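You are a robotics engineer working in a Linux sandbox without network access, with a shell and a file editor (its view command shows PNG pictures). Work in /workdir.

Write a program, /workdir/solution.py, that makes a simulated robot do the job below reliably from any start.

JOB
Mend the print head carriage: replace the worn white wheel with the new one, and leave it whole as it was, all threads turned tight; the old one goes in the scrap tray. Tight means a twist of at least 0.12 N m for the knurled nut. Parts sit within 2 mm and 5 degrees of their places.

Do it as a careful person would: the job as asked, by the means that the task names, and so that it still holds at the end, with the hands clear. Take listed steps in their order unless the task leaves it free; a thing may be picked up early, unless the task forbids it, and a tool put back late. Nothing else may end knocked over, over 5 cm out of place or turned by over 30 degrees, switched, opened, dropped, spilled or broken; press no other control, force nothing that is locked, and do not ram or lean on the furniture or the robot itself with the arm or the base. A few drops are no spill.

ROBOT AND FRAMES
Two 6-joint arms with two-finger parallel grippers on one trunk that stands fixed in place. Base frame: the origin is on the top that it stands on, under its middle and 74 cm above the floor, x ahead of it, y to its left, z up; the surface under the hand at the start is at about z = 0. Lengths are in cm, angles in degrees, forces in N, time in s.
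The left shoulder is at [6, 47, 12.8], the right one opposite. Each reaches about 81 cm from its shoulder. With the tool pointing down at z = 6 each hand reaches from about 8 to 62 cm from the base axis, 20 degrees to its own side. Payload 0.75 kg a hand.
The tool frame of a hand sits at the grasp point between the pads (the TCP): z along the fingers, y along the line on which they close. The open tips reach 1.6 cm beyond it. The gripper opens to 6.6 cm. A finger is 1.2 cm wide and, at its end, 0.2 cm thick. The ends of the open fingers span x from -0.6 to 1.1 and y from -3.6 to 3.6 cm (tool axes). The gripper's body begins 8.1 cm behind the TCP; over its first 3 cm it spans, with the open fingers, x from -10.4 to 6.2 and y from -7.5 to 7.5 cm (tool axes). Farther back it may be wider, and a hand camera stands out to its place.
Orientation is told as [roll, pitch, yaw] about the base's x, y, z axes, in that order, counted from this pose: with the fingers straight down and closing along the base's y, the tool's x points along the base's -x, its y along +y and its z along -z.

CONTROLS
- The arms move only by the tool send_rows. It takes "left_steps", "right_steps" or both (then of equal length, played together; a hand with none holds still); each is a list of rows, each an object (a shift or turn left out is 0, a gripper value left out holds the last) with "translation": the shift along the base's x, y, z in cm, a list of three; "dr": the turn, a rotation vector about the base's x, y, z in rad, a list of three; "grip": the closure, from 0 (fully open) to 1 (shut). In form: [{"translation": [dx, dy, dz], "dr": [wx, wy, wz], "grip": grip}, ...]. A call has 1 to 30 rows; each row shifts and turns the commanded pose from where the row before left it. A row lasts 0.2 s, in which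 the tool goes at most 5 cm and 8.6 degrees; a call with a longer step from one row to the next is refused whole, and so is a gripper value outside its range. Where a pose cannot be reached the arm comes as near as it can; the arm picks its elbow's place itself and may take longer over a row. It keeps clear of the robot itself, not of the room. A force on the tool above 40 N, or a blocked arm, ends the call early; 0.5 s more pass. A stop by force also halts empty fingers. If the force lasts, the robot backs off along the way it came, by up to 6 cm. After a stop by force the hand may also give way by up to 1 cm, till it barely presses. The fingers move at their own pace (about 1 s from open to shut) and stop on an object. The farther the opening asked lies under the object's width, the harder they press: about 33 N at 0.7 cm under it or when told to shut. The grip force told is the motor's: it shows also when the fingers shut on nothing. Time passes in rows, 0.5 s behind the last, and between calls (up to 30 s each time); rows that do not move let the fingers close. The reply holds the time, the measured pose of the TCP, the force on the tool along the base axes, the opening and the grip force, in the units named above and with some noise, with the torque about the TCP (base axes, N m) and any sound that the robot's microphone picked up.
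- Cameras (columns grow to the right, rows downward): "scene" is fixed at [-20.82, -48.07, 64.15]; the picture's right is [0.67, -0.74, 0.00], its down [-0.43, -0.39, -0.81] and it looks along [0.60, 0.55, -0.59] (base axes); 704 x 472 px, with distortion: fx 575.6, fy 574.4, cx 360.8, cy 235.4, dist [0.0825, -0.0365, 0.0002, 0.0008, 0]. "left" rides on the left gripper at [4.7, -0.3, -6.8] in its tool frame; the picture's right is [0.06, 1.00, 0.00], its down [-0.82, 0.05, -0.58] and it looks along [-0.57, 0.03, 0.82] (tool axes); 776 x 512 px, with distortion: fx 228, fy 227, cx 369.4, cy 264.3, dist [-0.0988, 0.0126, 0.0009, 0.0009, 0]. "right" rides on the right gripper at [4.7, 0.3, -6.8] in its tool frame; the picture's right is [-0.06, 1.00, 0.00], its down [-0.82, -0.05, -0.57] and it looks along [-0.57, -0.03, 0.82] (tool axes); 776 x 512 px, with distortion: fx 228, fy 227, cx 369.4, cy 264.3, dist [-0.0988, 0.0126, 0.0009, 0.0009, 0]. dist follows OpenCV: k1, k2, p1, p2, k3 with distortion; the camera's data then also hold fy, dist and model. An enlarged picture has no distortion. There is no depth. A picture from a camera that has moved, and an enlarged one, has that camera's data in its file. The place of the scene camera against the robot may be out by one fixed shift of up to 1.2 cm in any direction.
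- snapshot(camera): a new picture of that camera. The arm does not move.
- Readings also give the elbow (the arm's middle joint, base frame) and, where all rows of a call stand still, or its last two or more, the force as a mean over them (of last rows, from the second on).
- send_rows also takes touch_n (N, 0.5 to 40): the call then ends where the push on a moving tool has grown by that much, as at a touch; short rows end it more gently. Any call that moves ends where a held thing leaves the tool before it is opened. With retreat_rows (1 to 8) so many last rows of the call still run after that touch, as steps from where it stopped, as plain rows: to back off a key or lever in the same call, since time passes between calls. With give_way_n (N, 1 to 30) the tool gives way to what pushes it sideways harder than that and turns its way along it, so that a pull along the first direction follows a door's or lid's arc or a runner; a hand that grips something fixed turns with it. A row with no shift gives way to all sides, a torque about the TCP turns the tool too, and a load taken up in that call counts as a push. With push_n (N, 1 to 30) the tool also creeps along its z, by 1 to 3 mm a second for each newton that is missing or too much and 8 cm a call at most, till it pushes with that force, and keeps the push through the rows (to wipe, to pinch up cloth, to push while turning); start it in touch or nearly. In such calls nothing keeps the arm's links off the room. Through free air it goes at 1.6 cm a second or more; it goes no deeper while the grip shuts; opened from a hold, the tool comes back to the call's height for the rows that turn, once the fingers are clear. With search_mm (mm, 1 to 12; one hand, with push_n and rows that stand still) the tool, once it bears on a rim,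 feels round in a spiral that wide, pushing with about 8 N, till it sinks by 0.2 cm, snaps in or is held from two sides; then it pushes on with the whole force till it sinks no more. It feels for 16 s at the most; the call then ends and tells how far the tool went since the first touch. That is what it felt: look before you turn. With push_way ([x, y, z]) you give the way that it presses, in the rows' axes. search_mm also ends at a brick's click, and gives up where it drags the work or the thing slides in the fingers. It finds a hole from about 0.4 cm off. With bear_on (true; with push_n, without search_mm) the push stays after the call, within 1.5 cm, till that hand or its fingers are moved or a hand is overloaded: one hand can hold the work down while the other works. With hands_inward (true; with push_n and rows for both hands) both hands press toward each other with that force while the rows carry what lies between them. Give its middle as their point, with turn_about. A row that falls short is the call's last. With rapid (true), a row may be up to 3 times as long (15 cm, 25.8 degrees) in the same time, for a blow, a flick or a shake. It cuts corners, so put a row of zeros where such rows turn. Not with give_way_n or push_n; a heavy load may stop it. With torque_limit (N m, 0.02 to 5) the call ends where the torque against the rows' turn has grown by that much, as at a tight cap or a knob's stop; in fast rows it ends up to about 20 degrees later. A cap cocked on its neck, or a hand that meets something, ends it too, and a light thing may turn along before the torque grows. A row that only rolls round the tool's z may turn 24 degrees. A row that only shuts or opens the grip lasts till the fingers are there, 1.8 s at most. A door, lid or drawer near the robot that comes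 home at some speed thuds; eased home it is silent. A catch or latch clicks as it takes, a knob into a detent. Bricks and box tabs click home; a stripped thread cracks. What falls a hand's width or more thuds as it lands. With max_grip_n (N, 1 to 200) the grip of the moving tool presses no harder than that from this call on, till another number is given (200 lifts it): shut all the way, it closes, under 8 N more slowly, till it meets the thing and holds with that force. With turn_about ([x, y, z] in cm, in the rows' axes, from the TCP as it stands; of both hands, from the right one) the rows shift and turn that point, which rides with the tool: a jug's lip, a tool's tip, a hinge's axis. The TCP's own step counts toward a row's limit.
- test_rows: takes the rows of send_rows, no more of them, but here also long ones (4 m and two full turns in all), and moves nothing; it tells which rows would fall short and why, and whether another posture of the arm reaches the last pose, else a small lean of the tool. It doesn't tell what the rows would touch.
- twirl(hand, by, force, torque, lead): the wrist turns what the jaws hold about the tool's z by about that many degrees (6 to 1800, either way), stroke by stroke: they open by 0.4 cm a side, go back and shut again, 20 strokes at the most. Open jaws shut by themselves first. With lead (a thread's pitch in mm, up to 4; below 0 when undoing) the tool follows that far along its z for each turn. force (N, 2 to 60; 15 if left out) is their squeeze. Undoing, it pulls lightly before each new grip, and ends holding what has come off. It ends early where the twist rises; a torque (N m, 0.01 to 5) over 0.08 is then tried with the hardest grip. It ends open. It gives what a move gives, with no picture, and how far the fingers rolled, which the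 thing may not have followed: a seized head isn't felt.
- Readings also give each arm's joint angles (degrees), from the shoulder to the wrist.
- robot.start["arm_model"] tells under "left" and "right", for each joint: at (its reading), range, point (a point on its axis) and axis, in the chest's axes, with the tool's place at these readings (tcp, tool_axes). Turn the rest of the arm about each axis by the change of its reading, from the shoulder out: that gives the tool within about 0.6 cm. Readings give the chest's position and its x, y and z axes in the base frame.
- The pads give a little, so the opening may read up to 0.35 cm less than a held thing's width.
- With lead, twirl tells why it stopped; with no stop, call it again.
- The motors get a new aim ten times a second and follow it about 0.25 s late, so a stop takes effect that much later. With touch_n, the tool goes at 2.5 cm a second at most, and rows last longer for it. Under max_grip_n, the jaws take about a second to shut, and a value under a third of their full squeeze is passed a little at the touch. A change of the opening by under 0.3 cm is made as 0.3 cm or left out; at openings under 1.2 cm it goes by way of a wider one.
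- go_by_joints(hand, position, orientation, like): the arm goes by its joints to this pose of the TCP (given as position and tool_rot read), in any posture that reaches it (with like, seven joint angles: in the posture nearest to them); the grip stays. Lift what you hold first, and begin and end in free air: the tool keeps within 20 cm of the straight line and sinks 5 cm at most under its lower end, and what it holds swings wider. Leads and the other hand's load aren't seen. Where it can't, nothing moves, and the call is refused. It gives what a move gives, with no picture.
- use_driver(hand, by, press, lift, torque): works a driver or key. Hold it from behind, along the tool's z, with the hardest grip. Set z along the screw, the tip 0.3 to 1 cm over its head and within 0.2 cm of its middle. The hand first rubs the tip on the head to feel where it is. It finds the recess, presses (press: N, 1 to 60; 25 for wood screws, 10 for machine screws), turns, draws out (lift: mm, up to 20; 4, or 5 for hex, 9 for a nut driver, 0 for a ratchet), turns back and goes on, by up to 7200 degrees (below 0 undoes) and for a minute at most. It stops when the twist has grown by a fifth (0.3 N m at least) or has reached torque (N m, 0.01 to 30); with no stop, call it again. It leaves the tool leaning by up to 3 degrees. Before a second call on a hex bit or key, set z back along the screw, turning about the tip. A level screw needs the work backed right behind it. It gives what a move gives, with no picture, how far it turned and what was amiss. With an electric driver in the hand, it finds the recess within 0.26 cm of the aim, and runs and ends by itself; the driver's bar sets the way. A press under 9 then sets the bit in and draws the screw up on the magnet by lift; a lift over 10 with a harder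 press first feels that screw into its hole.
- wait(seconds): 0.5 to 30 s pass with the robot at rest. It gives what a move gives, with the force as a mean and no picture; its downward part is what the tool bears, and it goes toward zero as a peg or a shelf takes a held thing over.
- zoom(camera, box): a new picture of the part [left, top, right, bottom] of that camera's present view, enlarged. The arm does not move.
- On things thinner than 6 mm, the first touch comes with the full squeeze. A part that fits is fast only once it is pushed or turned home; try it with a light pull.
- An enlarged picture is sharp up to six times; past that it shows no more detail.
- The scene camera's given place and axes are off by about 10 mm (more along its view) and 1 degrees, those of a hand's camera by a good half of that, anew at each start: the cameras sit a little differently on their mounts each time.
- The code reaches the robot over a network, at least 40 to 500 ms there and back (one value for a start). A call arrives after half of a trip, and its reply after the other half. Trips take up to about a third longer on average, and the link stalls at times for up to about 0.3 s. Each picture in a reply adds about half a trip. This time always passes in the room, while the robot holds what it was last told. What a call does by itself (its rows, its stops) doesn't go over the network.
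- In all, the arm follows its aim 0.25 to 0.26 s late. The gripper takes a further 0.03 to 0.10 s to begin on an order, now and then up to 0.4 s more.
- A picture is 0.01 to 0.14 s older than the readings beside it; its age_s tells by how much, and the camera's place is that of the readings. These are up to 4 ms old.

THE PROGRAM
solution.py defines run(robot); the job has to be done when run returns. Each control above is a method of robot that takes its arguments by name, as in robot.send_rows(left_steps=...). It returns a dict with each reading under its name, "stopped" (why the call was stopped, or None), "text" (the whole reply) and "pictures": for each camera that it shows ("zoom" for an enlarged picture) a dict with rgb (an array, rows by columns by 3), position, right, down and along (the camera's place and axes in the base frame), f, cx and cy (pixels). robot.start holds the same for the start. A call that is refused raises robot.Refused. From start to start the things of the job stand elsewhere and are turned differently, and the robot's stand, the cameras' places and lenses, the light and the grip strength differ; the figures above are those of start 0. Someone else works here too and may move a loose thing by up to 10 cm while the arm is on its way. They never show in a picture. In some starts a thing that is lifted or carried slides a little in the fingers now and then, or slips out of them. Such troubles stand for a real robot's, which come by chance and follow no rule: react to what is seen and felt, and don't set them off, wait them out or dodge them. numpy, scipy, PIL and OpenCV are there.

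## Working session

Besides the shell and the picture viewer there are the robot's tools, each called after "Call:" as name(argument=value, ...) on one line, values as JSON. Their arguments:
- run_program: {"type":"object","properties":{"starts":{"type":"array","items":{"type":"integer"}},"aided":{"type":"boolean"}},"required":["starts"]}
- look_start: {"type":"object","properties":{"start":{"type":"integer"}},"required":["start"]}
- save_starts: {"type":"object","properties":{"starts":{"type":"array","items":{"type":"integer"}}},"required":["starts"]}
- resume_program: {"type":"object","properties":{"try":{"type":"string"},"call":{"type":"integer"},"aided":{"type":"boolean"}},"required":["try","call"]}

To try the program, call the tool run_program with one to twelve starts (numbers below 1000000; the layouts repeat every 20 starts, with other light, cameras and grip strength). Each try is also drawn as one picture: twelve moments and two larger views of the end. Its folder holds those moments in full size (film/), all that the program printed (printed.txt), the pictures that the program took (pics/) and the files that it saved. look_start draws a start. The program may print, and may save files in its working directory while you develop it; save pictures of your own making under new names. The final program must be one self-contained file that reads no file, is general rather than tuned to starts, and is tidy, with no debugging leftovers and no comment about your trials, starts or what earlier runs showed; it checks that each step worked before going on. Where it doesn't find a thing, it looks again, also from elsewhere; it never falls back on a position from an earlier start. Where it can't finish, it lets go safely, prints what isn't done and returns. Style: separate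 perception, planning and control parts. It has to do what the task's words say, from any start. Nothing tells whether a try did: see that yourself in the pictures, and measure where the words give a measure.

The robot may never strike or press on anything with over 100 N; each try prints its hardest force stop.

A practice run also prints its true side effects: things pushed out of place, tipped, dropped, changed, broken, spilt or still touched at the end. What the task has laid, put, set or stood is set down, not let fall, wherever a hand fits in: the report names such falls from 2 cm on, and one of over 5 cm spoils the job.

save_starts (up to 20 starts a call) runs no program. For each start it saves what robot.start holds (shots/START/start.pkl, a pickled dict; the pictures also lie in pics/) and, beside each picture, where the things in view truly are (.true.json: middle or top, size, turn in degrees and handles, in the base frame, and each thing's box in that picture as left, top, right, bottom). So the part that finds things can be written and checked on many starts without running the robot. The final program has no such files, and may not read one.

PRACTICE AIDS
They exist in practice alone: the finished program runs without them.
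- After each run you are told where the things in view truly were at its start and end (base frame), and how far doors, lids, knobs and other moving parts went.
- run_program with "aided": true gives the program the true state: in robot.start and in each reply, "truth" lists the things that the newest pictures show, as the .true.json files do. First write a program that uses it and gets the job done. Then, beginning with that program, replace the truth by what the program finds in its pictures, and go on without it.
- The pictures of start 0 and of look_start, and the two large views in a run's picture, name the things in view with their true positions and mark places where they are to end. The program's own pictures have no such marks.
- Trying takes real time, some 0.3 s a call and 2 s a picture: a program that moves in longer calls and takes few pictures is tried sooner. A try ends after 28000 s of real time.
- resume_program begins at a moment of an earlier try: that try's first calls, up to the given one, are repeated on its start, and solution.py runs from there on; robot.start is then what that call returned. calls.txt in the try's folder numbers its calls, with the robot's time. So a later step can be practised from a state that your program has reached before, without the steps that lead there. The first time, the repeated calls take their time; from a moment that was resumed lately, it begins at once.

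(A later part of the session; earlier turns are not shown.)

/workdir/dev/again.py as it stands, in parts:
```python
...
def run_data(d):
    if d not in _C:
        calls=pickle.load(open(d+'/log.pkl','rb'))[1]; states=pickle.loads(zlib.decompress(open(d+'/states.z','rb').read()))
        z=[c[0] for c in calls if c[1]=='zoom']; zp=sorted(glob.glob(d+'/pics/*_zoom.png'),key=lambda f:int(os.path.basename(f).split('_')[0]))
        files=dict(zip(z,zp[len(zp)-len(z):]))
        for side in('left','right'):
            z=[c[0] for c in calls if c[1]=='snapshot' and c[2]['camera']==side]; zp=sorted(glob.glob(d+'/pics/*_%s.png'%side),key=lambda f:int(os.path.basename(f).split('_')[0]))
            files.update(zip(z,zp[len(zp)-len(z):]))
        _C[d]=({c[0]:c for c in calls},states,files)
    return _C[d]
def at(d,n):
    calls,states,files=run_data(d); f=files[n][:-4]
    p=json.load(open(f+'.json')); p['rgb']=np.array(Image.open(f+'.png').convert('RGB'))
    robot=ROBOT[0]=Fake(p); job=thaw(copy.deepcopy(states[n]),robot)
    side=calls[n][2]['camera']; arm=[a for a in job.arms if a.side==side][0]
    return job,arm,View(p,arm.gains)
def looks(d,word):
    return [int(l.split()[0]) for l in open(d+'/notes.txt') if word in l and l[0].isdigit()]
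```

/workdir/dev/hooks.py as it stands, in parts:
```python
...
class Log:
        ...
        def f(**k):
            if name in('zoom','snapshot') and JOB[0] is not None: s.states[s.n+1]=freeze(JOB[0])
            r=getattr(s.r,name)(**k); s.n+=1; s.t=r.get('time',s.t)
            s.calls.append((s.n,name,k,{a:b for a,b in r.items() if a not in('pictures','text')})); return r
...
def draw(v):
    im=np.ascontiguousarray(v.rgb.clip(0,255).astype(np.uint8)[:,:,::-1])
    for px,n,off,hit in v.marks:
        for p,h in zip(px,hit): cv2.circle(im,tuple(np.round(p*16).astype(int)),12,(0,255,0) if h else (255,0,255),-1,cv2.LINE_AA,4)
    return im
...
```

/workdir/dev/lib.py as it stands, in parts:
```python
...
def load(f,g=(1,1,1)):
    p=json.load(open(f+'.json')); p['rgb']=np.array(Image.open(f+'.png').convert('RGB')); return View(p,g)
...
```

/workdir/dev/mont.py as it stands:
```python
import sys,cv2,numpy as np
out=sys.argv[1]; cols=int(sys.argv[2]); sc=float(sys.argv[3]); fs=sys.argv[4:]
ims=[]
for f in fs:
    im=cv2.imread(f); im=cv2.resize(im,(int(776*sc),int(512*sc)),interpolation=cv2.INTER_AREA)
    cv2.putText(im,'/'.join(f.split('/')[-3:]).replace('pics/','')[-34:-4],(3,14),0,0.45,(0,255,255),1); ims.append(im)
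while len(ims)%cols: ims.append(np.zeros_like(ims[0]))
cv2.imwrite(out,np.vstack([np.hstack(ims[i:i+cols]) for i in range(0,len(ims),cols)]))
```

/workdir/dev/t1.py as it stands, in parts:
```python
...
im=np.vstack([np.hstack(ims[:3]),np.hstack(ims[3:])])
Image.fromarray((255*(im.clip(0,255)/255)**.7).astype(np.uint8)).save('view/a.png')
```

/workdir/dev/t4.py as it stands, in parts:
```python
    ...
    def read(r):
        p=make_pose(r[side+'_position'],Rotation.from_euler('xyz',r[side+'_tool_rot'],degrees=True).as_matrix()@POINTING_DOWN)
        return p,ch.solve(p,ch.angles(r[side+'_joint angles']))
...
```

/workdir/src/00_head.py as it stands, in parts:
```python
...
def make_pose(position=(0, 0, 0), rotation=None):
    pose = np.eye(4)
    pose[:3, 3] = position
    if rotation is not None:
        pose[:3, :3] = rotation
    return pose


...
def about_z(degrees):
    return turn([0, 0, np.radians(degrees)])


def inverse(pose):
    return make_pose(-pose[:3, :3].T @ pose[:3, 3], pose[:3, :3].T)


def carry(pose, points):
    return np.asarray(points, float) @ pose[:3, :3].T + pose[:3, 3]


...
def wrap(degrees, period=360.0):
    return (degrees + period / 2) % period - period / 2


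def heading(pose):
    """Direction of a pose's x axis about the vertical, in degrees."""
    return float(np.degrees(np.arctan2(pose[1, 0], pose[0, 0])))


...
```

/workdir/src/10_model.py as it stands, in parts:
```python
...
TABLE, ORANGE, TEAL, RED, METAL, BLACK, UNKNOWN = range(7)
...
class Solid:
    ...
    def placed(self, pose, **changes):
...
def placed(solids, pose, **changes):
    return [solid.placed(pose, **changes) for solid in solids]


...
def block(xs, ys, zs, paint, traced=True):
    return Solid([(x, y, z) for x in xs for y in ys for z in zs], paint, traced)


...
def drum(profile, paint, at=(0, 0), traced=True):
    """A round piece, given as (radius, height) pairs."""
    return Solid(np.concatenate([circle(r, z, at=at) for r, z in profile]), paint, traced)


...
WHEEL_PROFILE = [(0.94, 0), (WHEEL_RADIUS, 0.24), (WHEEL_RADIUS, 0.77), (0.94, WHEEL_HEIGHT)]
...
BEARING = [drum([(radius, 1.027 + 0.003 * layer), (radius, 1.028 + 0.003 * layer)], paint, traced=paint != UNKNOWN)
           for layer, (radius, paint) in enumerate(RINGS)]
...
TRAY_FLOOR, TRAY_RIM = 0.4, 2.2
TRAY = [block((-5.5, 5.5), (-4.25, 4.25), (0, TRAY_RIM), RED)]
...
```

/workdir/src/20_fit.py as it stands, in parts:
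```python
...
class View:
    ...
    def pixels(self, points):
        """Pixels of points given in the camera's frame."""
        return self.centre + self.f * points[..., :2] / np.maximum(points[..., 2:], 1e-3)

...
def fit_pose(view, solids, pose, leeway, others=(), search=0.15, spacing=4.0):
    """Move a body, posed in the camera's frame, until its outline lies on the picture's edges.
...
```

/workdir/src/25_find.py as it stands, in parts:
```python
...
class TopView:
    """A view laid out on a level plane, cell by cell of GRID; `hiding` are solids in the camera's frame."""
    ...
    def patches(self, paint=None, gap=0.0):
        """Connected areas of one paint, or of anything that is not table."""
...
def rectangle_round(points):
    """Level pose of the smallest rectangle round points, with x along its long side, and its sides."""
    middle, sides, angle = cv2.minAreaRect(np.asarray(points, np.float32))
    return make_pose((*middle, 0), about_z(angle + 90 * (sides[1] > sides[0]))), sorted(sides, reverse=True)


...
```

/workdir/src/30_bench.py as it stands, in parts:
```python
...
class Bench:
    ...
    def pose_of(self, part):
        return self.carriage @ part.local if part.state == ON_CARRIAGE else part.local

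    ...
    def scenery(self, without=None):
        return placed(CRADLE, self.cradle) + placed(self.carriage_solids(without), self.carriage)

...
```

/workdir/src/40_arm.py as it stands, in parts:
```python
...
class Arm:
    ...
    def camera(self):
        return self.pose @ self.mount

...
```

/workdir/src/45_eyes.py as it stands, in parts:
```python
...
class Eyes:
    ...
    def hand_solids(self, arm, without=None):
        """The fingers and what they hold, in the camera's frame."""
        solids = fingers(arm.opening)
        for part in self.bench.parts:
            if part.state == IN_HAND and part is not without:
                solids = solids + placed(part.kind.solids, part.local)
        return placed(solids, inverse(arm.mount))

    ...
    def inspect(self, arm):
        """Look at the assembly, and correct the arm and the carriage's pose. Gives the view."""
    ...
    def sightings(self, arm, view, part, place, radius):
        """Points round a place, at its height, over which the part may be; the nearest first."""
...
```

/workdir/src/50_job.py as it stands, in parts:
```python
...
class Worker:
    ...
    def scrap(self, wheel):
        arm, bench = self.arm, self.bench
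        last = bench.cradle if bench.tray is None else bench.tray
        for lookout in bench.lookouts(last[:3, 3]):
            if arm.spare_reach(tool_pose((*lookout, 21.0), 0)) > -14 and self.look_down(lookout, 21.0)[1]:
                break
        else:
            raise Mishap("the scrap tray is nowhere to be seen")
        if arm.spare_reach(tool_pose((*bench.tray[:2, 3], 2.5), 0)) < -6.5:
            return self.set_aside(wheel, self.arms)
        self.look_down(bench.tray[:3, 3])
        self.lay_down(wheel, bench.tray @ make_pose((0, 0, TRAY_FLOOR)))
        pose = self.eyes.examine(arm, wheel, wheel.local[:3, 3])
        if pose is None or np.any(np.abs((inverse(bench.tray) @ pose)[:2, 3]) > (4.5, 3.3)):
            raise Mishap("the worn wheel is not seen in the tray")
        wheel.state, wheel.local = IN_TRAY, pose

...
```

```bash
cd /workdir; grep "ROLL" runs/018_start5/notes.txt | cut -c1-200
```

```text
41 42s ROLL 0.75 tips [0.7  0.71 0.7  0.71] moved [ 0.2 -0.5  0.4] <d nut [21.0, 0.0, 9.1] y-90.0 t0>
52 54s ROLL 0.60 tips [0.54 0.49 0.54 0.5 ] moved [-0.1 -0.4  0.1] <d nut [21.0, 0.0, 9.1] y-90.0 t0>
61 64s ROLL 0.45 tips [0.52 0.49 0.52 0.5 ] moved [ 0.9  0.7 -0.4] <d nut [21.0, 0.0, 9.1] y-90.0 t0>
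77 79s ROLL 0.35 tips [0.31 0.24 0.31 0.24] moved [0.5 0.  1.5] <d nut [21.0, 0.0, 9.1] y-90.0 t0>
87 90s ROLL 0.25 tips [0.31 0.26 0.32 0.26] moved [ 0.2 -0.2 -0.4] <d nut [21.0, 0.0, 9.1] y-90.0 t0>
96 100s ROLL 0.15 tips [0.13 0.06 0.12 0.06] moved [-0.4 -1.   0.4] <d nut [21.0, 0.0, 9.1] y-90.0 t0>
107 112s ROLL 0.05 tips [0.12 0.07 0.11 0.06] moved [-0.3  0.1 -0.1] <d nut [21.0, 0.0, 9.1] y-90.0 t0>
126 130s ROLL -0.05 tips [-0.19 -0.37 -0.16 -0.34] moved [ 2.5 10.3 15.2] <wheel [20.4, -1.0, 8.0] y-101.0 t44>
```

```bash
cd /workdir; sed -n 1,14p runs/018_start5/notes.txt | cut -c1-200; for r in runs/017_*; do grep -A1 "=== take off nut" $r/notes.txt | grep inspect | cut -c1-150; done; grep -n -B3 "shut\|TROUBLE" runs/014_start5/notes.txt | sed -n 1,12p | cut -c1-220
```

```text
32 32s inspect 0.99 0.97 inn [ 3.1 -1.6 -3.6  0.2  0.5 -0.1] car [-0.2 -0.   0.1 -0.  -0.1  0. ] up 0.04
32 32s seated nut 1 0.93 57 [-0.01 -0.   -0.  ] 0.09
36 35s inspect 0.97 0.97 inn [ 1.  -0.2 -0.1  0.2  0.3 -0.1] car [-0.2 -0.1  0.   0.  -0.1  0.1] up 0.02
36 35s seated nut 1 1.00 57 [-0.02  0.   -0.01] 0.15
40 38s inspect 0.98 0.98 inn [ 0.4 -0.3 -0.1  0.1  0.3  0. ] car [-0.1 -0.1 -0.   0.  -0.1  0. ] up 0.01
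40 38s seated nut 1 1.00 59 [-0.02  0.   -0.01] 0.15
41 42s ROLL 0.75 tips [0.7  0.71 0.7  0.71] moved [ 0.2 -0.5  0.4] <d nut [21.0, 0.0, 9.1] y-90.0 t0>
42 42s inspect 0.98 0.91 inn [ 0.4 -0.3  0.3  0.1  0.3  0.2] car [-0.2  0.  -0.  -0.  -0.1 -0.3] up 0.01
42 42s seated nut 1 0.88 50 [-0.    0.    0.01] 0.05
51 50s inspect 1.00 0.89 inn [ 0.6  0.1  0.1  0.1  0.3 -0.2] car [-0.2 -0.1  0.2 -0.  -0.1  0. ] up 0.05
51 50s seated nut 1 0.88 50 [-0.    0.    0.01] 0.05
52 54s ROLL 0.60 tips [0.54 0.49 0.54 0.5 ] moved [-0.1 -0.4  0.1] <d nut [21.0, 0.0, 9.1] y-90.0 t0>
53 54s inspect 0.99 0.92 inn [ 0.3 -0.1 -0.2 -0.1  0.3 -0.4] car [-0.  -0.1  0.  -0.  -0.1  0.2] up 0.02
53 54s seated nut 1 0.83 58 [-0.01  0.    0.  ] 0.14
32 39s inspect 0.99 0.93 inn [ 4.5  0.5 -4.2 -0.1 -0.1  0.2] car [ 0.1 -0.1  0.1 -0.  -0.   0.1] up 0.02
114 183s inspect 1.00 0.87 inn [-0.2  0.4 -0.9 -0.  -0.1 -0.1] car [0.1 0.3 0.3 0.  0.1 0.1] up 0.06
208 343s inspect 0.96 0.85 inn [-8.1 -0.7 -2.7  0.1  0.5 -0.1] car [-0.4 -0.   0.2 -0.  -0.1  0.5] up 0.06
38 42s inspect 0.97 0.82 inn [-1.2 -0.3  0.1 -0.1  0.1 -0.2] car [-0.1 -0.   0.1  0.1  0.   0.1] up 0.04
119 178s inspect 0.99 0.94 inn [ 0.3 -0.  -0.2 -0.  -0.1  0. ] car [0.  0.1 0.3 0.  0.1 0.2] up 0.05
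200 314s inspect 0.99 0.87 inn [ 0.1  0.7  0.1 -0.1  0.  -0. ] car [ 0.5 -0.4  0.2  0.   0.1  0. ] up 0.07
32 32s inspect 1.00 0.98 inn [ 3.  -1.5 -3.6  0.2  0.5 -0.2] car [-0.2 -0.1  0.1 -0.  -0.1  0.1] up 0.04
50 52s inspect 1.00 0.98 inn [ 0.7 -0.4 -0.1  0.2  0.3 -0. ] car [-0.1  0.3  0.  -0.  -0.1  0. ] up 0.05
141 188s inspect 0.99 0.94 inn [-0.1  0.2  0.1 -0.1  0.1 -0. ] car [ 0.1  0.1  0.   0.   0.  -0.2] up 0.00
220 319s inspect 1.00 0.87 inn [ 1.6  1.1 -3.6  0.1  0.7  0.1] car [-0.1  0.1 -0.1 -0.1  0.1  0.1] up 0.01
326 514s inspect 0.99 0.86 inn [ 1.2 -0.2 -0.1  0.1  0.4 -0. ] car [ 0.3  0.1 -0.1 -0.1  0.1  0.1] up 0.01
38 45s inspect 1.00 0.97 inn [ 1.2  0.2 -2.8  0.2 -0.   0.1] car [-0.  -0.2  0.  -0.1 -0.1  0. ] up 0.04
129 195s inspect 0.99 0.87 inn [-0.3 -0.4 -0.5 -0.  -0.1  0. ] car [-0.1  0.1  0.2  0.   0.1  0.3] up 0.04
220 348s inspect 0.96 0.79 inn [-3.2  1.3 -4.4  0.3  0.1 -0.1] car [ 0.1 -0.1  0.1 -0.1  0.2  0.3] up 0.06
57-179 267s inspect 0.98 0.89 inn [ 1.8  1.  -3.2  0.1  0.5  0.2] car [ 0.1 -0.2 -0.1 -0.1  0.1 -0.3] up 0.02
58-179 267s seated nut 3 0.94 62 [ 0.   -0.01  0.01] 0.10
59-187 279s stroke -331 False 1.94 [ 0.2 -0.4  0.  -0.5 -0.4 -0.2] -0.15 <d nut [27.0, 2.6, 9.1] y-125.0 t0> 
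60:195 293s TROUBLE take off nut 3 the hand does not come to rest round nut 3
61-197 295s === take off nut 3
62-200 298s inspect 0.55 0.03 inn [-0.2  1.4 -0.  -0.3  0.1  0. ] car [ 0.7 -0.4 -0.   0.   0.   0.1] up 0.04
63-200 298s seated nut 3 0.10 6 [-0.   -0.    0.06] 0.04
64:200 298s TROUBLE take off nut 3 nut 3 is not seen on the carriage
65-202 300s === find nut 3
66:203 307s TROUBLE find nut 3 row 1 steps farther than a row can; nothing moved
--
111-266 396s scan [ 28.87 -36.76] tray None
```

```bash
cd /workdir; cat > dev/t20.py <<'E'
exec(open('/workdir/dev/again.py').read())
import re
tiles=[]
for d in sorted(glob.glob('runs/017_*')):
    L=[l for l in open(d+'/notes.txt') if ' seated nut' in l]
    for l in L[::max(1,len(L)//10)][:10]:
        n=int(l.split()[0]); k=int(l.split()[4])-1
        job,arm,view=at(d,n); QUIET[0]=True
        job.eyes.inspect(arm); nut=job.bench.nuts[k]
        p=view.pixels(carry(inverse(arm.camera)@job.bench.pose_of(nut),(0,0,1.1)))
        im=cv2.getRectSubPix(view.rgb.clip(0,255).astype(np.uint8)[:,:,::-1].copy(),(130,130),tuple(map(float,p)))
        im=cv2.resize(im,(195,195)); cv2.putText(im,l.split('[')[1].split()[-2][:-1] if ']' in l else '',(2,12),0,.45,(0,255,255),1); tiles.append(im)
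tiles=tiles[:40]
cv2.imwrite('view/a.png',np.vstack([np.hstack(tiles[i:i+8]) for i in range(0,40,8)]))
E
python3 dev/t20.py
```

```text
Traceback (most recent call last):
  File "/workdir/dev/t20.py", line 14, in <module>
    cv2.imwrite('view/a.png',np.vstack([np.hstack(tiles[i:i+8]) for i in range(0,40,8)]))
                             ~~~~~~~~~^^^^^^^^^^^^^^^^^^^^^^^^^^^^^^^^^^^^^^^^^^^^^^^^^^
ValueError: all the input array dimensions except for the concatenation axis must match exactly, but along dimension 1, the array at index 0 has size 1560 and the array at index 4 has size 1365
```

View /workdir/view/a.png

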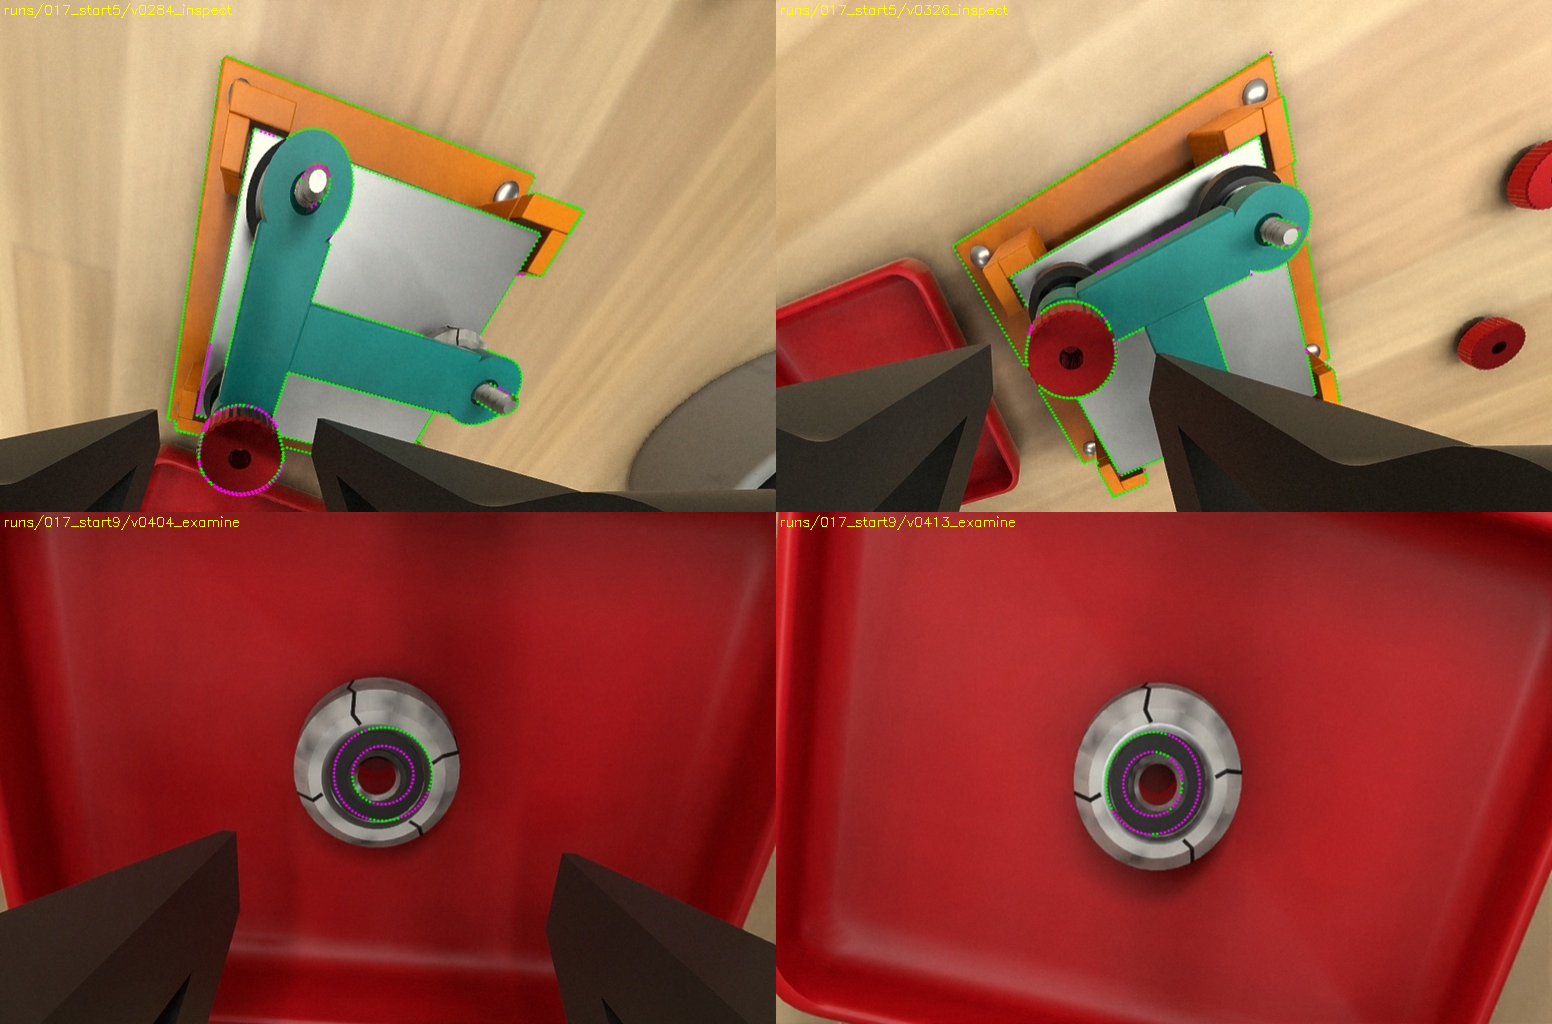

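```bash
cd /workdir; sed -i 's/^tiles=tiles\[:40\]/tiles=(tiles+tiles)[:40]/' dev/t20.py; python3 dev/t20.py
```

```text
(no output)
```

View /workdir/view/a.png

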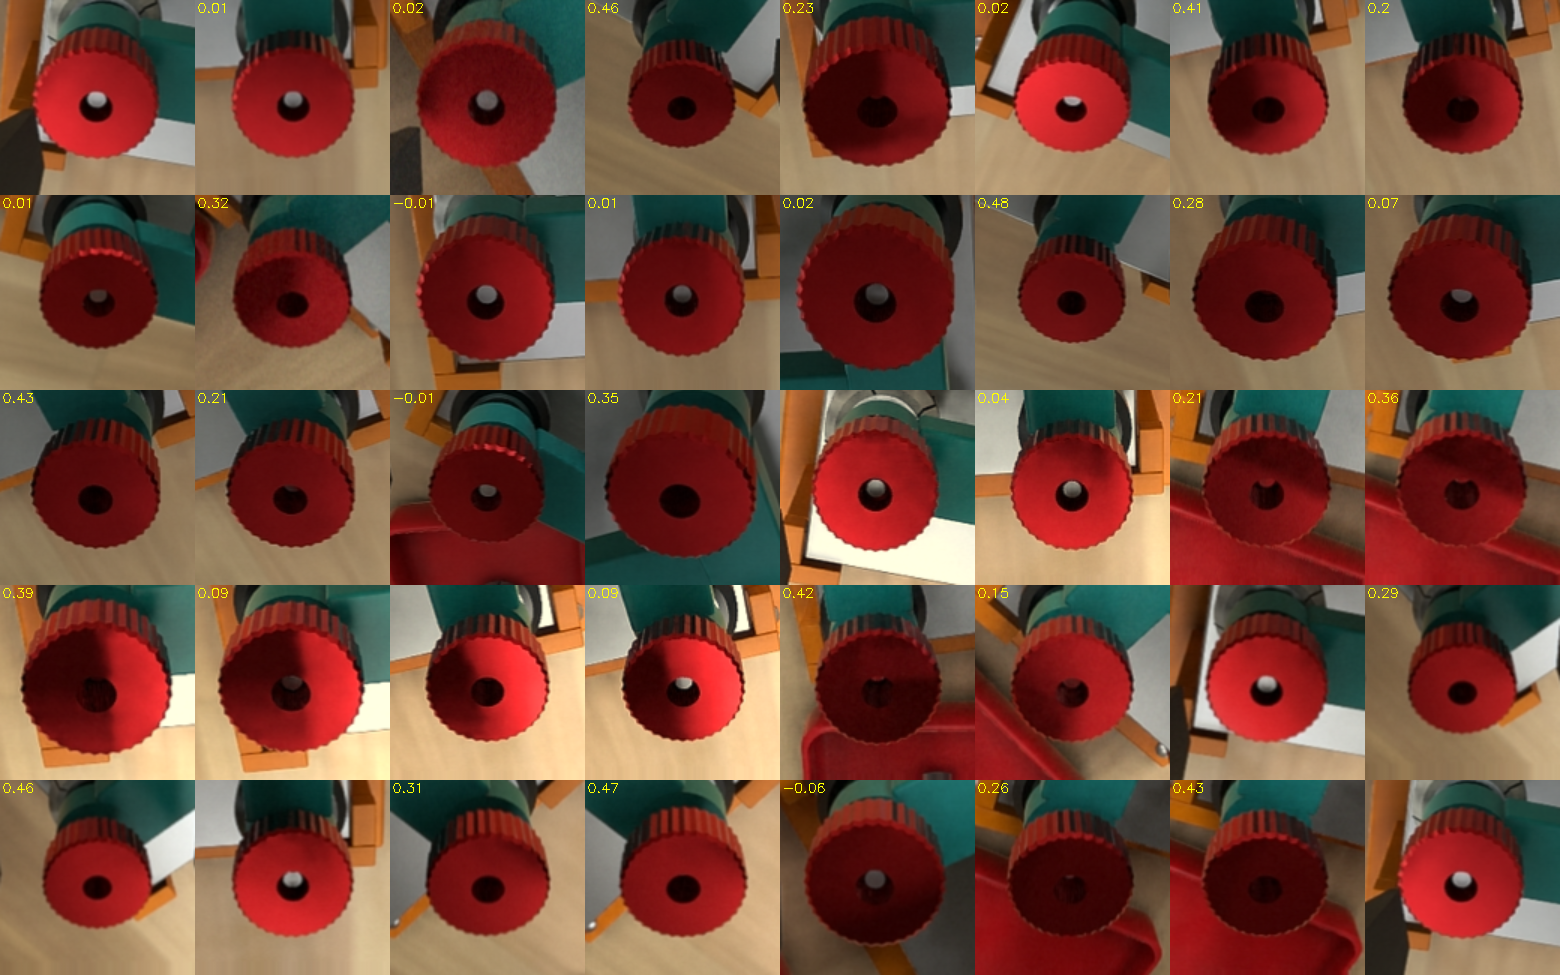

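```bash
cd /workdir; cat > dev/t21.py <<'E'
import sys,re
for d in sys.argv[1:]:
    tot=None
    for l in open(d+'/notes.txt'):
        w=l.split()
        if '===' in l:
            if tot is not None: print(d[-10:],name,'total',tot,'firm at',firm,' '.join(g))
            tot=None
            if 'tighten' in l or 'take off nut' in l: tot=0; name=' '.join(w[3:]); g=[]; firm=None
        elif tot is not None and w[2]=='turn':
            tot+=int(w[3])
            if firm is None and float(w[5])>0.25: firm=tot
        elif tot is not None and w[2]=='seated':
            z=float(l.split('[')[1].split(']')[0].split()[2]); dr=(0.47 if 'tighten' in name else 0)-tot/360*.08
            g.append('%+.2f(%s)'%(z-min(max(dr,0),.47),w[5][1:]))
E
python3 dev/t21.py runs/017_*
```

```text
017_start1 take off nut 1 total -2361 firm at None +0.00(.96) -0.00(.90) -0.01(.95)
017_start1 take off nut 2 total -2362 firm at None +0.01(.81) +0.01(.86) +0.00(.89)
017_start1 take off nut 3 total -2361 firm at None +0.02(.84) -0.00(.73) -0.04(.74)
017_start1 tighten nut 1 total 2163 firm at 2151 -0.01(.95) -0.02(.92) -0.01(.85) -0.02(.90) -0.02(.90) -0.02(.99) -0.02(.97) +0.01(.00)
017_start1 tighten nut 2 total 2150 firm at 2138 -0.01(.94) +0.01(.97) +0.03(.97) +0.02(.95) +0.02(.97) +0.03(.95) +0.02(.94) +0.01(.00)
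017_start1 tighten nut 3 total 2182 firm at 2170 -0.02(.89) -0.01(.97) -0.00(.95) +0.00(.94) -0.01(.93) -0.00(.90) +0.02(.00) +0.02(.00) -0.02(.96)
17_start40 take off nut 1 total -2362 firm at None -0.01(.86) -0.00(.87) +0.00(.92)
17_start40 take off nut 2 total -2362 firm at None +0.01(.82) +0.02(.93) +0.01(.93)
17_start40 take off nut 3 total -2360 firm at None +0.02(.99) +0.03(.00) +0.01(.99)
17_start40 tighten nut 1 total 2178 firm at 2166 +0.01(.00) +0.02(.94) +0.03(.91) +0.03(.89) +0.03(.92) +0.05(.89) +0.04(.88) +0.03(.00)
17_start40 tighten nut 2 total 2168 firm at 2168 +0.02(.93) +0.03(.92) +0.04(.90) +0.04(.91) +0.03(.89) +0.04(.88) +0.03(.87) -0.01(.86)
17_start40 tighten nut 3 total 2180 firm at 2167 +0.02(.00) +0.02(.00) +0.03(.00) +0.02(.00) +0.01(.00) +0.01(.00) -0.02(.79) +0.00(.95)
017_start5 take off nut 1 total -45 firm at None +0.00(.98)
017_start5 take off nut 1 total -2360 firm at None +0.01(.96) +0.03(.88) +0.00(.84)
017_start5 take off nut 2 total -2362 firm at None +0.04(.89) +0.03(.95) +0.01(.98)
017_start5 take off nut 3 total -4680 firm at None +0.00(.91) -0.09(.55) -0.09(.52) -0.11(.64) -0.11(.57) -0.11(.51)
017_start5 take off nut 3 total -662 firm at None +0.41(.94) +0.28(.58)
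017_start5 tighten nut 1 total 2173 firm at 2167 +0.00(.89) -0.01(.86) -0.00(.90) -0.01(.85) -0.02(.88) -0.01(.88) +0.00(.91) -0.01(.95)
017_start5 tighten nut 2 total 2161 firm at 2149 +0.01(.95) +0.00(.98) -0.00(.97) +0.00(.94) -0.01(.92) -0.01(.92) -0.01(.96) +0.01(.98) +0.00(.94)
017_start5 tighten nut 3 total 2176 firm at 2164 -0.05(.80) -0.04(.89) -0.02(.87) -0.03(.88) -0.03(.85) -0.03(.86) -0.02(.87) +0.01(.96)
017_start9 take off nut 1 total -2360 firm at None +0.00(.98) -0.01(.88) -0.01(.88)
017_start9 take off nut 2 total -2359 firm at None +0.00(.82) +0.01(.91) +0.00(.96)
017_start9 take off nut 3 total -2691 firm at None -0.06(.86) -0.04(.72) -0.04(.73)
```

```bash
cd /workdir; grep -n "scan\|=== scrap\|map" runs/017_start1/notes.txt | cut -c1-150 | sed -n 1,32p; f=$(awk '/=== scrap/{p=1} p&&/scan/{printf "runs/017_start1/v%04d_scan.jpg\n",$1}' runs/017_start1/notes.txt | head -6); python3 dev/mont.py view/a.png 3 0.66 $f
```

```text
5:26 28s map [23.15 -0.03  0.  ] -2.31 tray [30.73 11.96] wheel [ 10.99 -15.46] [[11.2, -15.6], [11.0, -15.5], [11.0, -15.6]]
7:28 32s scan [ 12.   -15.46] tray None
33:102 160s scan [ 21. -14.] tray None
64:194 314s scan [ 28. -14.] tray None
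93:273 459s scan [19. 14.] tray None
124:316 512s scan [20. 23.] tray None
159:363 567s === scrap the worn wheel
160:365 570s scan [30.73 11.96] tray None
161:367 573s scan [39.73 11.96] tray None
162:369 576s scan [30.73 20.96] tray None
163:371 578s scan [21.73 11.96] tray None
164:373 582s scan [30.73  2.96] tray None
165:375 584s scan [34. 10.] tray None
166:377 587s scan [16. 10.] tray None
167:379 591s scan [34. 30.] tray None
168:381 596s scan [ 34. -10.] tray None
169:383 601s scan [16. 30.] tray None
170:385 605s scan [ 16. -10.] tray None
172:386 607s === scrap the worn wheel
173:388 610s scan [30.73 11.96] tray None
174:390 612s scan [39.73 11.96] tray None
175:392 615s scan [30.73 20.96] tray None
176:394 618s scan [21.73 11.96] tray None
177:396 621s scan [30.73  2.96] tray None
178:398 623s scan [34. 10.] tray [30.65 11.38]
179:400 626s scan [30.65 11.38] tray None
185:414 648s scan [ 11.03 -15.69] tray None
210:457 700s scan [19.93 22.87] tray None
230:494 756s scan [ 21.14 -13.97] tray None
293:601 933s scan [ 28.15 -13.88] tray None
341:694 1087s scan [18.93 13.9 ] tray None
```

View /workdir/view/a.png

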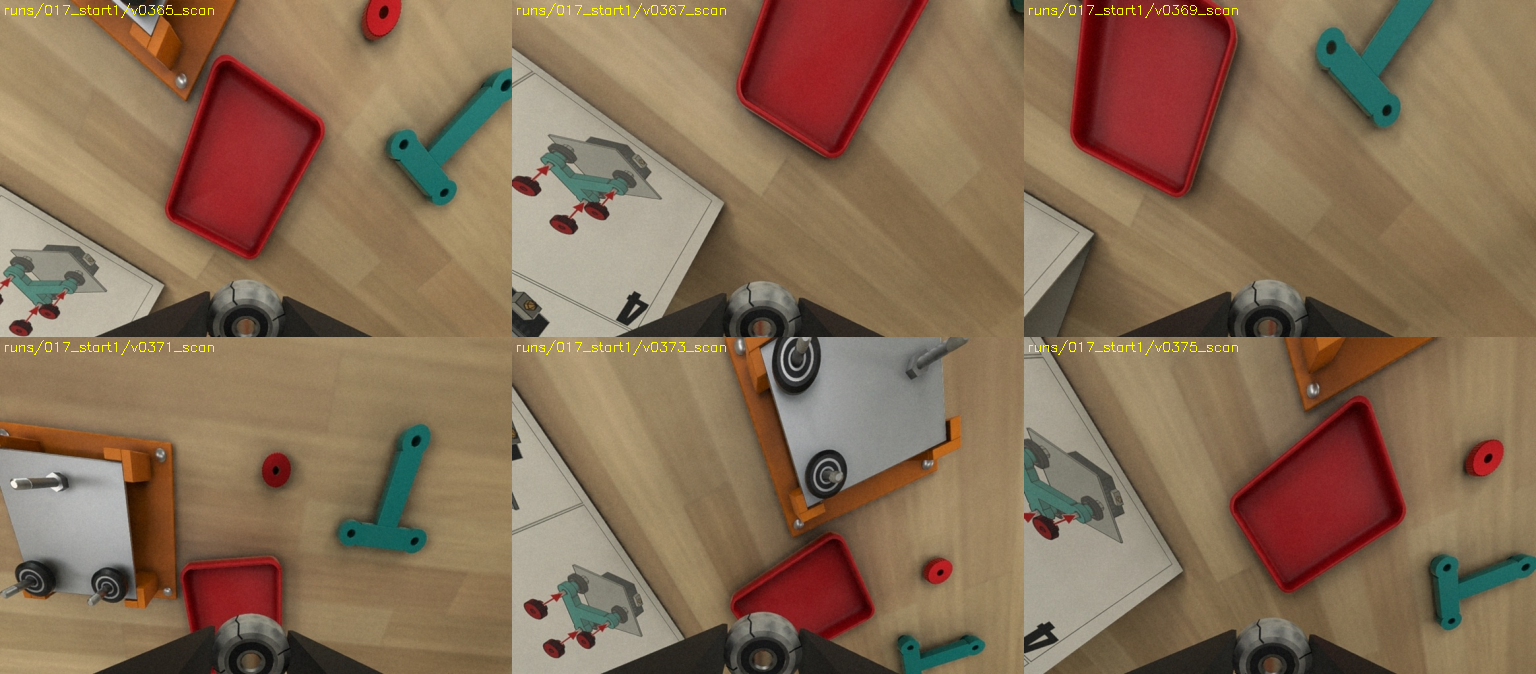

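```bash
cd /workdir; cat > dev/t22.py <<'E'
exec(open('/workdir/dev/again.py').read())
import time
def truth(d,name):
    st=pickle.load(open(d+'/log.pkl','rb'))[0]; T=st['truth']; T=T if isinstance(T,list) else sum(T.values(),[])
    return [x for x in T if x['name']==name][0]
for d in sorted(glob.glob('runs/017_*')):
    t=truth(d,'scrap tray'); print(d,t['centre'],t['yaw'],t.get('size'))
    for n in looks(d,' scan ')[:22]:
        job,arm,view=at(d,n); b=job.bench; tc=inverse(arm.camera)
        hiding=job.eyes.hand_solids(arm)+placed(b.scenery(),tc)
        top=TopView(view,arm.camera,0.7*TRAY_RIM,hiding)
        for p in top.patches(RED,gap=0.4):
            if p.area<25: continue
            pose,sides=rectangle_round(p.cells); t0=time.time()
            fits=[fit_pose(view,TRAY,tc@pose@make_pose(rotation=about_z(y)),(2,2,0.3,1,1,15),hiding,1.5) for y in(0,90)]
            f=max(fits,key=lambda f:f.count); P=arm.camera@f.pose
            print(n,p.whole,'area %.0f'%p.area,np.array(sides),pose[:2,3]-t['centre'][:2],'| fit',P[:3,3]-[*t['centre'][:2],0],'%.1f'%wrap(heading(P)-t['yaw'],180),'%.2f'%f.share,f.count,np.sqrt(np.diag(f.spread)[:2]),'%.2f'%(time.time()-t0))
E
python3 dev/t22.py
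```

```text
runs/017_start1 [31.0, 11.8, 1.1] 10.0 [11.0, 8.5, 2.2]
273 False area 97 [11.8   8.82] [-0.02 -0.31] | fit [-0.08 -0.32 -0.01] -2.8 0.84 164 [0.04 0.02] 0.04
316 False area 37 [8.22 4.83] [-3.44 -0.34] | fit [-3.35 -1.1   0.01] -2.6 0.23 33 [2.   0.13] 0.04
365 False area 100 [11.39  8.81] [-0.2  -0.49] | fit [-0.28 -0.54  0.22] -2.9 0.88 190 [0.02 0.03] 0.04
367 False area 62 [9.15 8.79] [ 0.7  -0.37] | fit [-0.24 -0.55  0.21] -2.9 0.87 147 [0.02 0.03] 0.04
369 False area 90 [11.39  9.  ] [-0.06 -0.84] | fit [-0.01 -0.84 -0.11] -2.8 0.86 167 [0.03 0.03] 0.04
371 False area 45 [8.83 6.21] [-2.85 -0.79] | fit [-1.19 -1.77  0.  ] 87.7 0.60 52 [0.06 0.08] 0.03
373 False area 69 [11.24  9.08] [-0.53 -0.27] | fit [-0.56 -0.09 -0.05] -3.3 0.71 79 [0.05 0.07] 0.03
375 False area 100 [11.41  8.81] [-0.37 -0.46] | fit [-0.29 -0.59  0.22] -2.9 0.87 193 [0.02 0.03] 0.04
388 False area 100 [11.41  8.86] [-0.24 -0.49] | fit [-0.26 -0.58  0.28] -2.9 0.88 191 [0.02 0.03] 0.04
390 False area 95 [11.49  8.81] [-0.55 -0.48] | fit [-0.36 -0.55  0.16] -3.2 0.87 188 [0.03 0.03] 0.04
392 False area 57 [13.51  6.8 ] [1.24 1.78] | fit [-0.05 -0.77  0.  ] -2.7 0.82 119 [0.04 0.03] 0.04
394 False area 77 [11.65  8.81] [-0.07 -0.48] | fit [-0.07 -0.51  0.04] -2.7 0.84 92 [0.06 0.05] 0.03
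396 False area 72 [11.34  9.05] [-0.35 -0.31] | fit [-0.44 -0.15 -0.06] -3.3 0.68 78 [0.05 0.07] 0.03
398 True area 100 [11.41  8.83] [-0.35 -0.42] | fit [-0.27 -0.57  0.25] -2.9 0.87 191 [0.02 0.03] 0.04
runs/017_start40 [37.1, -7.6, 1.1] 36.0 [11.0, 8.5, 2.2]
314 False area 88 [11.21  9.39] [0.36 0.16] | fit [ 0.77  0.87 -0.5 ] -0.0 0.99 99 [0.09 0.13] 0.03
361 True area 97 [11.25  8.68] [0.54 0.06] | fit [ 0.49  0.09 -0.16] -0.1 0.87 185 [0.02 0.03] 0.04
363 False area 98 [11.35  8.76] [0.52 0.06] | fit [ 0.45  0.13 -0.13] -0.1 0.87 181 [0.02 0.03] 0.04
404 False area 55 [11.81  7.97] [ 0.73 -0.16] | fit [0.59 0.32 0.01] 0.2 0.60 70 [0.14 0.04] 0.03
522 False area 33 [10.56  4.04] [-0.29  3.53] | fit [-1.35  2.86 -0.03] -3.2 0.24 11 [0.39 2.  ] 0.03
runs/017_start5 [25.4, 12.3, 1.1] 172.0 [11.0, 8.5, 2.2]
354 False area 63 [11.96  5.92] [-0.12 -1.58] | fit [-0.05 -1.59 -0.22] -1.6 0.38 45 [0.12 2.  ] 0.04
393 False area 62 [9.77 9.29] [ 0.76 -0.05] | fit [-0.03 -0.17 -0.25] 0.3 0.65 56 [0.09 0.17] 0.04
445 True area 98 [11.26  8.74] [0.03 0.28] | fit [-0.03  0.25 -0.09] -0.2 0.88 191 [0.02 0.03] 0.04
447 False area 84 [11.23  8.8 ] [-0.02  0.23] | fit [-0.07  0.21 -0.11] -0.3 0.89 155 [0.03 0.03] 0.04
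503 False area 88 [11.34  9.28] [0.09 0.06] | fit [-0.03  0.3  -0.1 ] -0.3 0.53 57 [0.13 0.17] 0.04
768 False area 58 [12.14  5.74] [-0.1  -1.53] | fit [ 0.29  0.09 -0.01] -0.4 0.80 48 [0.15 0.08] 0.03
runs/017_start9 [26.4, 12.4, 1.1] 173.0 [11.0, 8.5, 2.2]
302 False area 90 [11.89  7.83] [ 0.36 -0.46] | fit [ 0.69 -0.04 -0.45] -2.0 0.89 83 [0.12 0.04] 0.03
344 False area 37 [9.61 4.67] [-3.71  0.  ] | fit [-3.68  0.23 -0.39] -1.1 0.34 48 [2.  0.1] 0.04
394 True area 98 [11.27  8.79] [0.28 0.48] | fit [ 0.21  0.42 -0.11] -1.9 0.89 191 [0.02 0.03] 0.04
396 False area 96 [11.39  8.88] [0.32 0.42] | fit [ 0.19  0.37 -0.07] -1.8 0.89 170 [0.02 0.03] 0.04
408 True area 92 [11.26  8.73] [0.3  0.27] | fit [ 0.31  0.18 -0.1 ] -2.0 0.89 185 [0.02 0.03] 0.04
412 True area 95 [11.4   8.84] [0.29 0.32] | fit [ 0.32  0.17 -0.02] -2.0 0.89 183 [0.02 0.03] 0.04
417 True area 93 [11.3   8.74] [0.31 0.27] | fit [ 0.32  0.17 -0.03] -1.9 0.88 184 [0.02 0.03] 0.04
421 True area 95 [11.42  8.86] [0.31 0.3 ] | fit [ 0.34  0.14 -0.01] -2.0 0.87 180 [0.02 0.03] 0.04
426 True area 93 [11.29  8.76] [0.3 0.3] | fit [ 0.32  0.2  -0.04] -1.9 0.88 183 [0.02 0.03] 0.04
430 True area 95 [11.41  8.84] [0.32 0.35] | fit [ 0.35  0.19 -0.01] -1.9 0.88 181 [0.02 0.03] 0.04
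435 True area 93 [11.28  8.76] [0.29 0.29] | fit [ 0.31  0.18 -0.04] -1.9 0.88 183 [0.02 0.03] 0.04
439 True area 96 [11.44  8.86] [0.31 0.3 ] | fit [0.35 0.14 0.05] -1.9 0.88 183 [0.02 0.03] 0.04
444 True area 93 [11.3   8.77] [0.28 0.26] | fit [ 0.3   0.15 -0.02] -1.9 0.88 183 [0.02 0.03] 0.04
448 True area 95 [11.41  8.84] [0.31 0.32] | fit [0.33 0.16 0.  ] -1.9 0.87 180 [0.02 0.03] 0.04
```

```bash
cd /workdir; cat > dev/t23.py <<'E'
exec(open('/workdir/dev/again.py').read())
QUIET[0]=True
tiles=[]
for d in sorted(glob.glob('runs/017_*')):
    L=[l for l in open(d+'/notes.txt') if ' examine' in l and 'wheel' in l]; seen=set()
    for l in L:
        n=int(l.split()[0])
        if n in seen or len(seen)>7: continue
        seen.add(n)
        job,arm,view=at(d,n); b=job.bench; part=b.worn if 'worn' in l else b.spare; kind=part.kind; tc=inverse(arm.camera)
        place=part.local[:3,3].copy(); 
        intray=part is b.worn
        place[2]=0.4*intray
        others=job.eyes.hand_solids(arm)+placed(b.scenery(),tc)+(placed([block((-5,5),(-4,4),(0,.4),RED)],tc@b.tray) if intray else [])
        sp=job.eyes.sightings(arm,view,part,place,3.7)
        if not sp: print(n,'none'); continue
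        out=[]
        for solids in (kind.solids,[drum(WHEEL_PROFILE,kind.paint)]+BEARING,[drum(WHEEL_PROFILE,kind.paint)]+[copy.copy(s) for s in BEARING[2:]]):
            view.marks=[]
            f=fit_pose(view,solids,tc@make_pose(sp[0]),(.6,.6,.3,.1,.1,.01),others,0.17)
            f=fit_pose(view,solids,f.pose,(.3,.3,.4,.5,.5,.01),others,0.1)
            out.append('%.2f %3d %s'%(f.share,f.count,(arm.camera@f.pose)[:3,3]))
            if len(out)==2:
                view.marks=view.marks[-1:]; p=view.pixels(carry(f.pose,(0,0,.8))); s=int(view.f/f.pose[2,3]*3.4)
                tiles.append(cv2.resize(cv2.getRectSubPix(draw(view),(s,s),tuple(map(float,p))),(260,260)))
        print(d[-7:],n,part.name[4:8],sp[0],' | '.join(out[:2]))
while len(tiles)%6: tiles.append(tiles[0]*0)
cv2.imwrite('view/a.png',np.vstack([np.hstack(tiles[i:i+6]) for i in range(0,len(tiles),6)]))
E
python3 dev/t23.py
```

```text
_start1 29 new  [ 11.04 -15.66   0.  ] 1.00 167 [ 11.02 -15.69   0.38] | 1.00 271 [ 11.03 -15.69   0.38]
_start1 410 worn [30.82 11.12  0.4 ] 0.98 118 [30.79 11.05  0.66] | 0.91 236 [30.77 10.99  0.87]
_start1 415 new  [ 11.18 -15.34   0.  ] 1.00 202 [ 11.16 -15.39   0.2 ] | 0.86 286 [ 11.16 -15.39   0.23]
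_start1 417 new  [ 11.21 -15.28   0.  ] 1.00 204 [ 11.14 -15.34   0.23] | 0.74 249 [ 11.13 -15.35   0.25]
start40 35 new  [ 22.71 -24.27   0.  ] 1.00 166 [ 22.72 -24.27   0.12] | 0.94 255 [ 22.72 -24.27   0.13]
start40 371 worn [37.68 -7.4   0.4 ] 1.00 118 [37.68 -7.36  0.47] | 0.97 242 [37.68 -7.36  0.51]
start40 375 new  [ 22.82 -24.32   0.  ] 1.00 210 [ 22.82 -24.29   0.09] | 0.91 312 [ 22.82 -24.29   0.12]
start40 377 new  [ 22.72 -24.34   0.  ] 1.00 205 [ 22.73 -24.31   0.08] | 0.82 275 [ 22.73 -24.31   0.1 ]
_start5 29 new  [32.3  -8.65  0.  ] 1.00 165 [32.24 -8.66  0.43] | 0.99 267 [32.25 -8.66  0.44]
_start5 455 worn [25.58 12.39  0.4 ] 1.00 122 [25.58 12.38  0.48] | 0.97 249 [25.58 12.37  0.58]
_start5 459 new  [32.45 -8.66  0.  ] 0.89 180 [32.42 -8.66  0.12] | 0.93 306 [32.42 -8.66  0.12]
461 none
_start5 467 new  [ 28.62 -12.21   0.  ] 1.00 171 [ 28.6  -12.16   0.24] | 0.88 245 [ 28.59 -12.16   0.22]
_start5 471 new  [ 28.69 -12.11   0.  ] 0.86 174 [ 28.65 -12.08   0.1 ] | 0.82 272 [ 28.65 -12.08   0.13]
_start5 473 new  [ 28.7  -12.13   0.  ] 0.62 130 [ 28.67 -12.09   0.12] | 0.68 229 [ 28.67 -12.09   0.17]
_start9 35 new  [ 20.8  -14.76   0.  ] 1.00 159 [ 20.77 -14.73   0.37] | 0.82 213 [ 20.78 -14.73   0.35]
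_start9 404 worn [26.87 12.62  0.4 ] 0.34  42 [26.77 12.45  0.73] | 0.55 138 [26.86 12.57  0.59]
_start9 409 worn [26.87 12.67  0.4 ] 0.94  93 [26.85 12.62  0.72] | 0.97 201 [26.85 12.63  0.66]
_start9 413 worn [26.85 12.65  0.4 ] 0.38  48 [26.95 12.58  0.73] | 0.63 170 [26.88 12.59  0.73]
_start9 418 worn [26.85 12.65  0.4 ] 0.92  93 [26.87 12.61  0.78] | 0.95 200 [26.87 12.63  0.72]
_start9 422 worn [26.86 12.64  0.4 ] 0.34  43 [26.96 12.56  0.67] | 0.64 172 [26.9  12.56  0.76]
_start9 427 worn [26.86 12.69  0.4 ] 1.00  99 [26.86 12.65  0.77] | 1.00 207 [26.86 12.66  0.71]
_start9 431 worn [26.91 12.67  0.4 ] 0.33  42 [26.98 12.6   0.69] | 0.62 167 [26.92 12.6   0.75]
```

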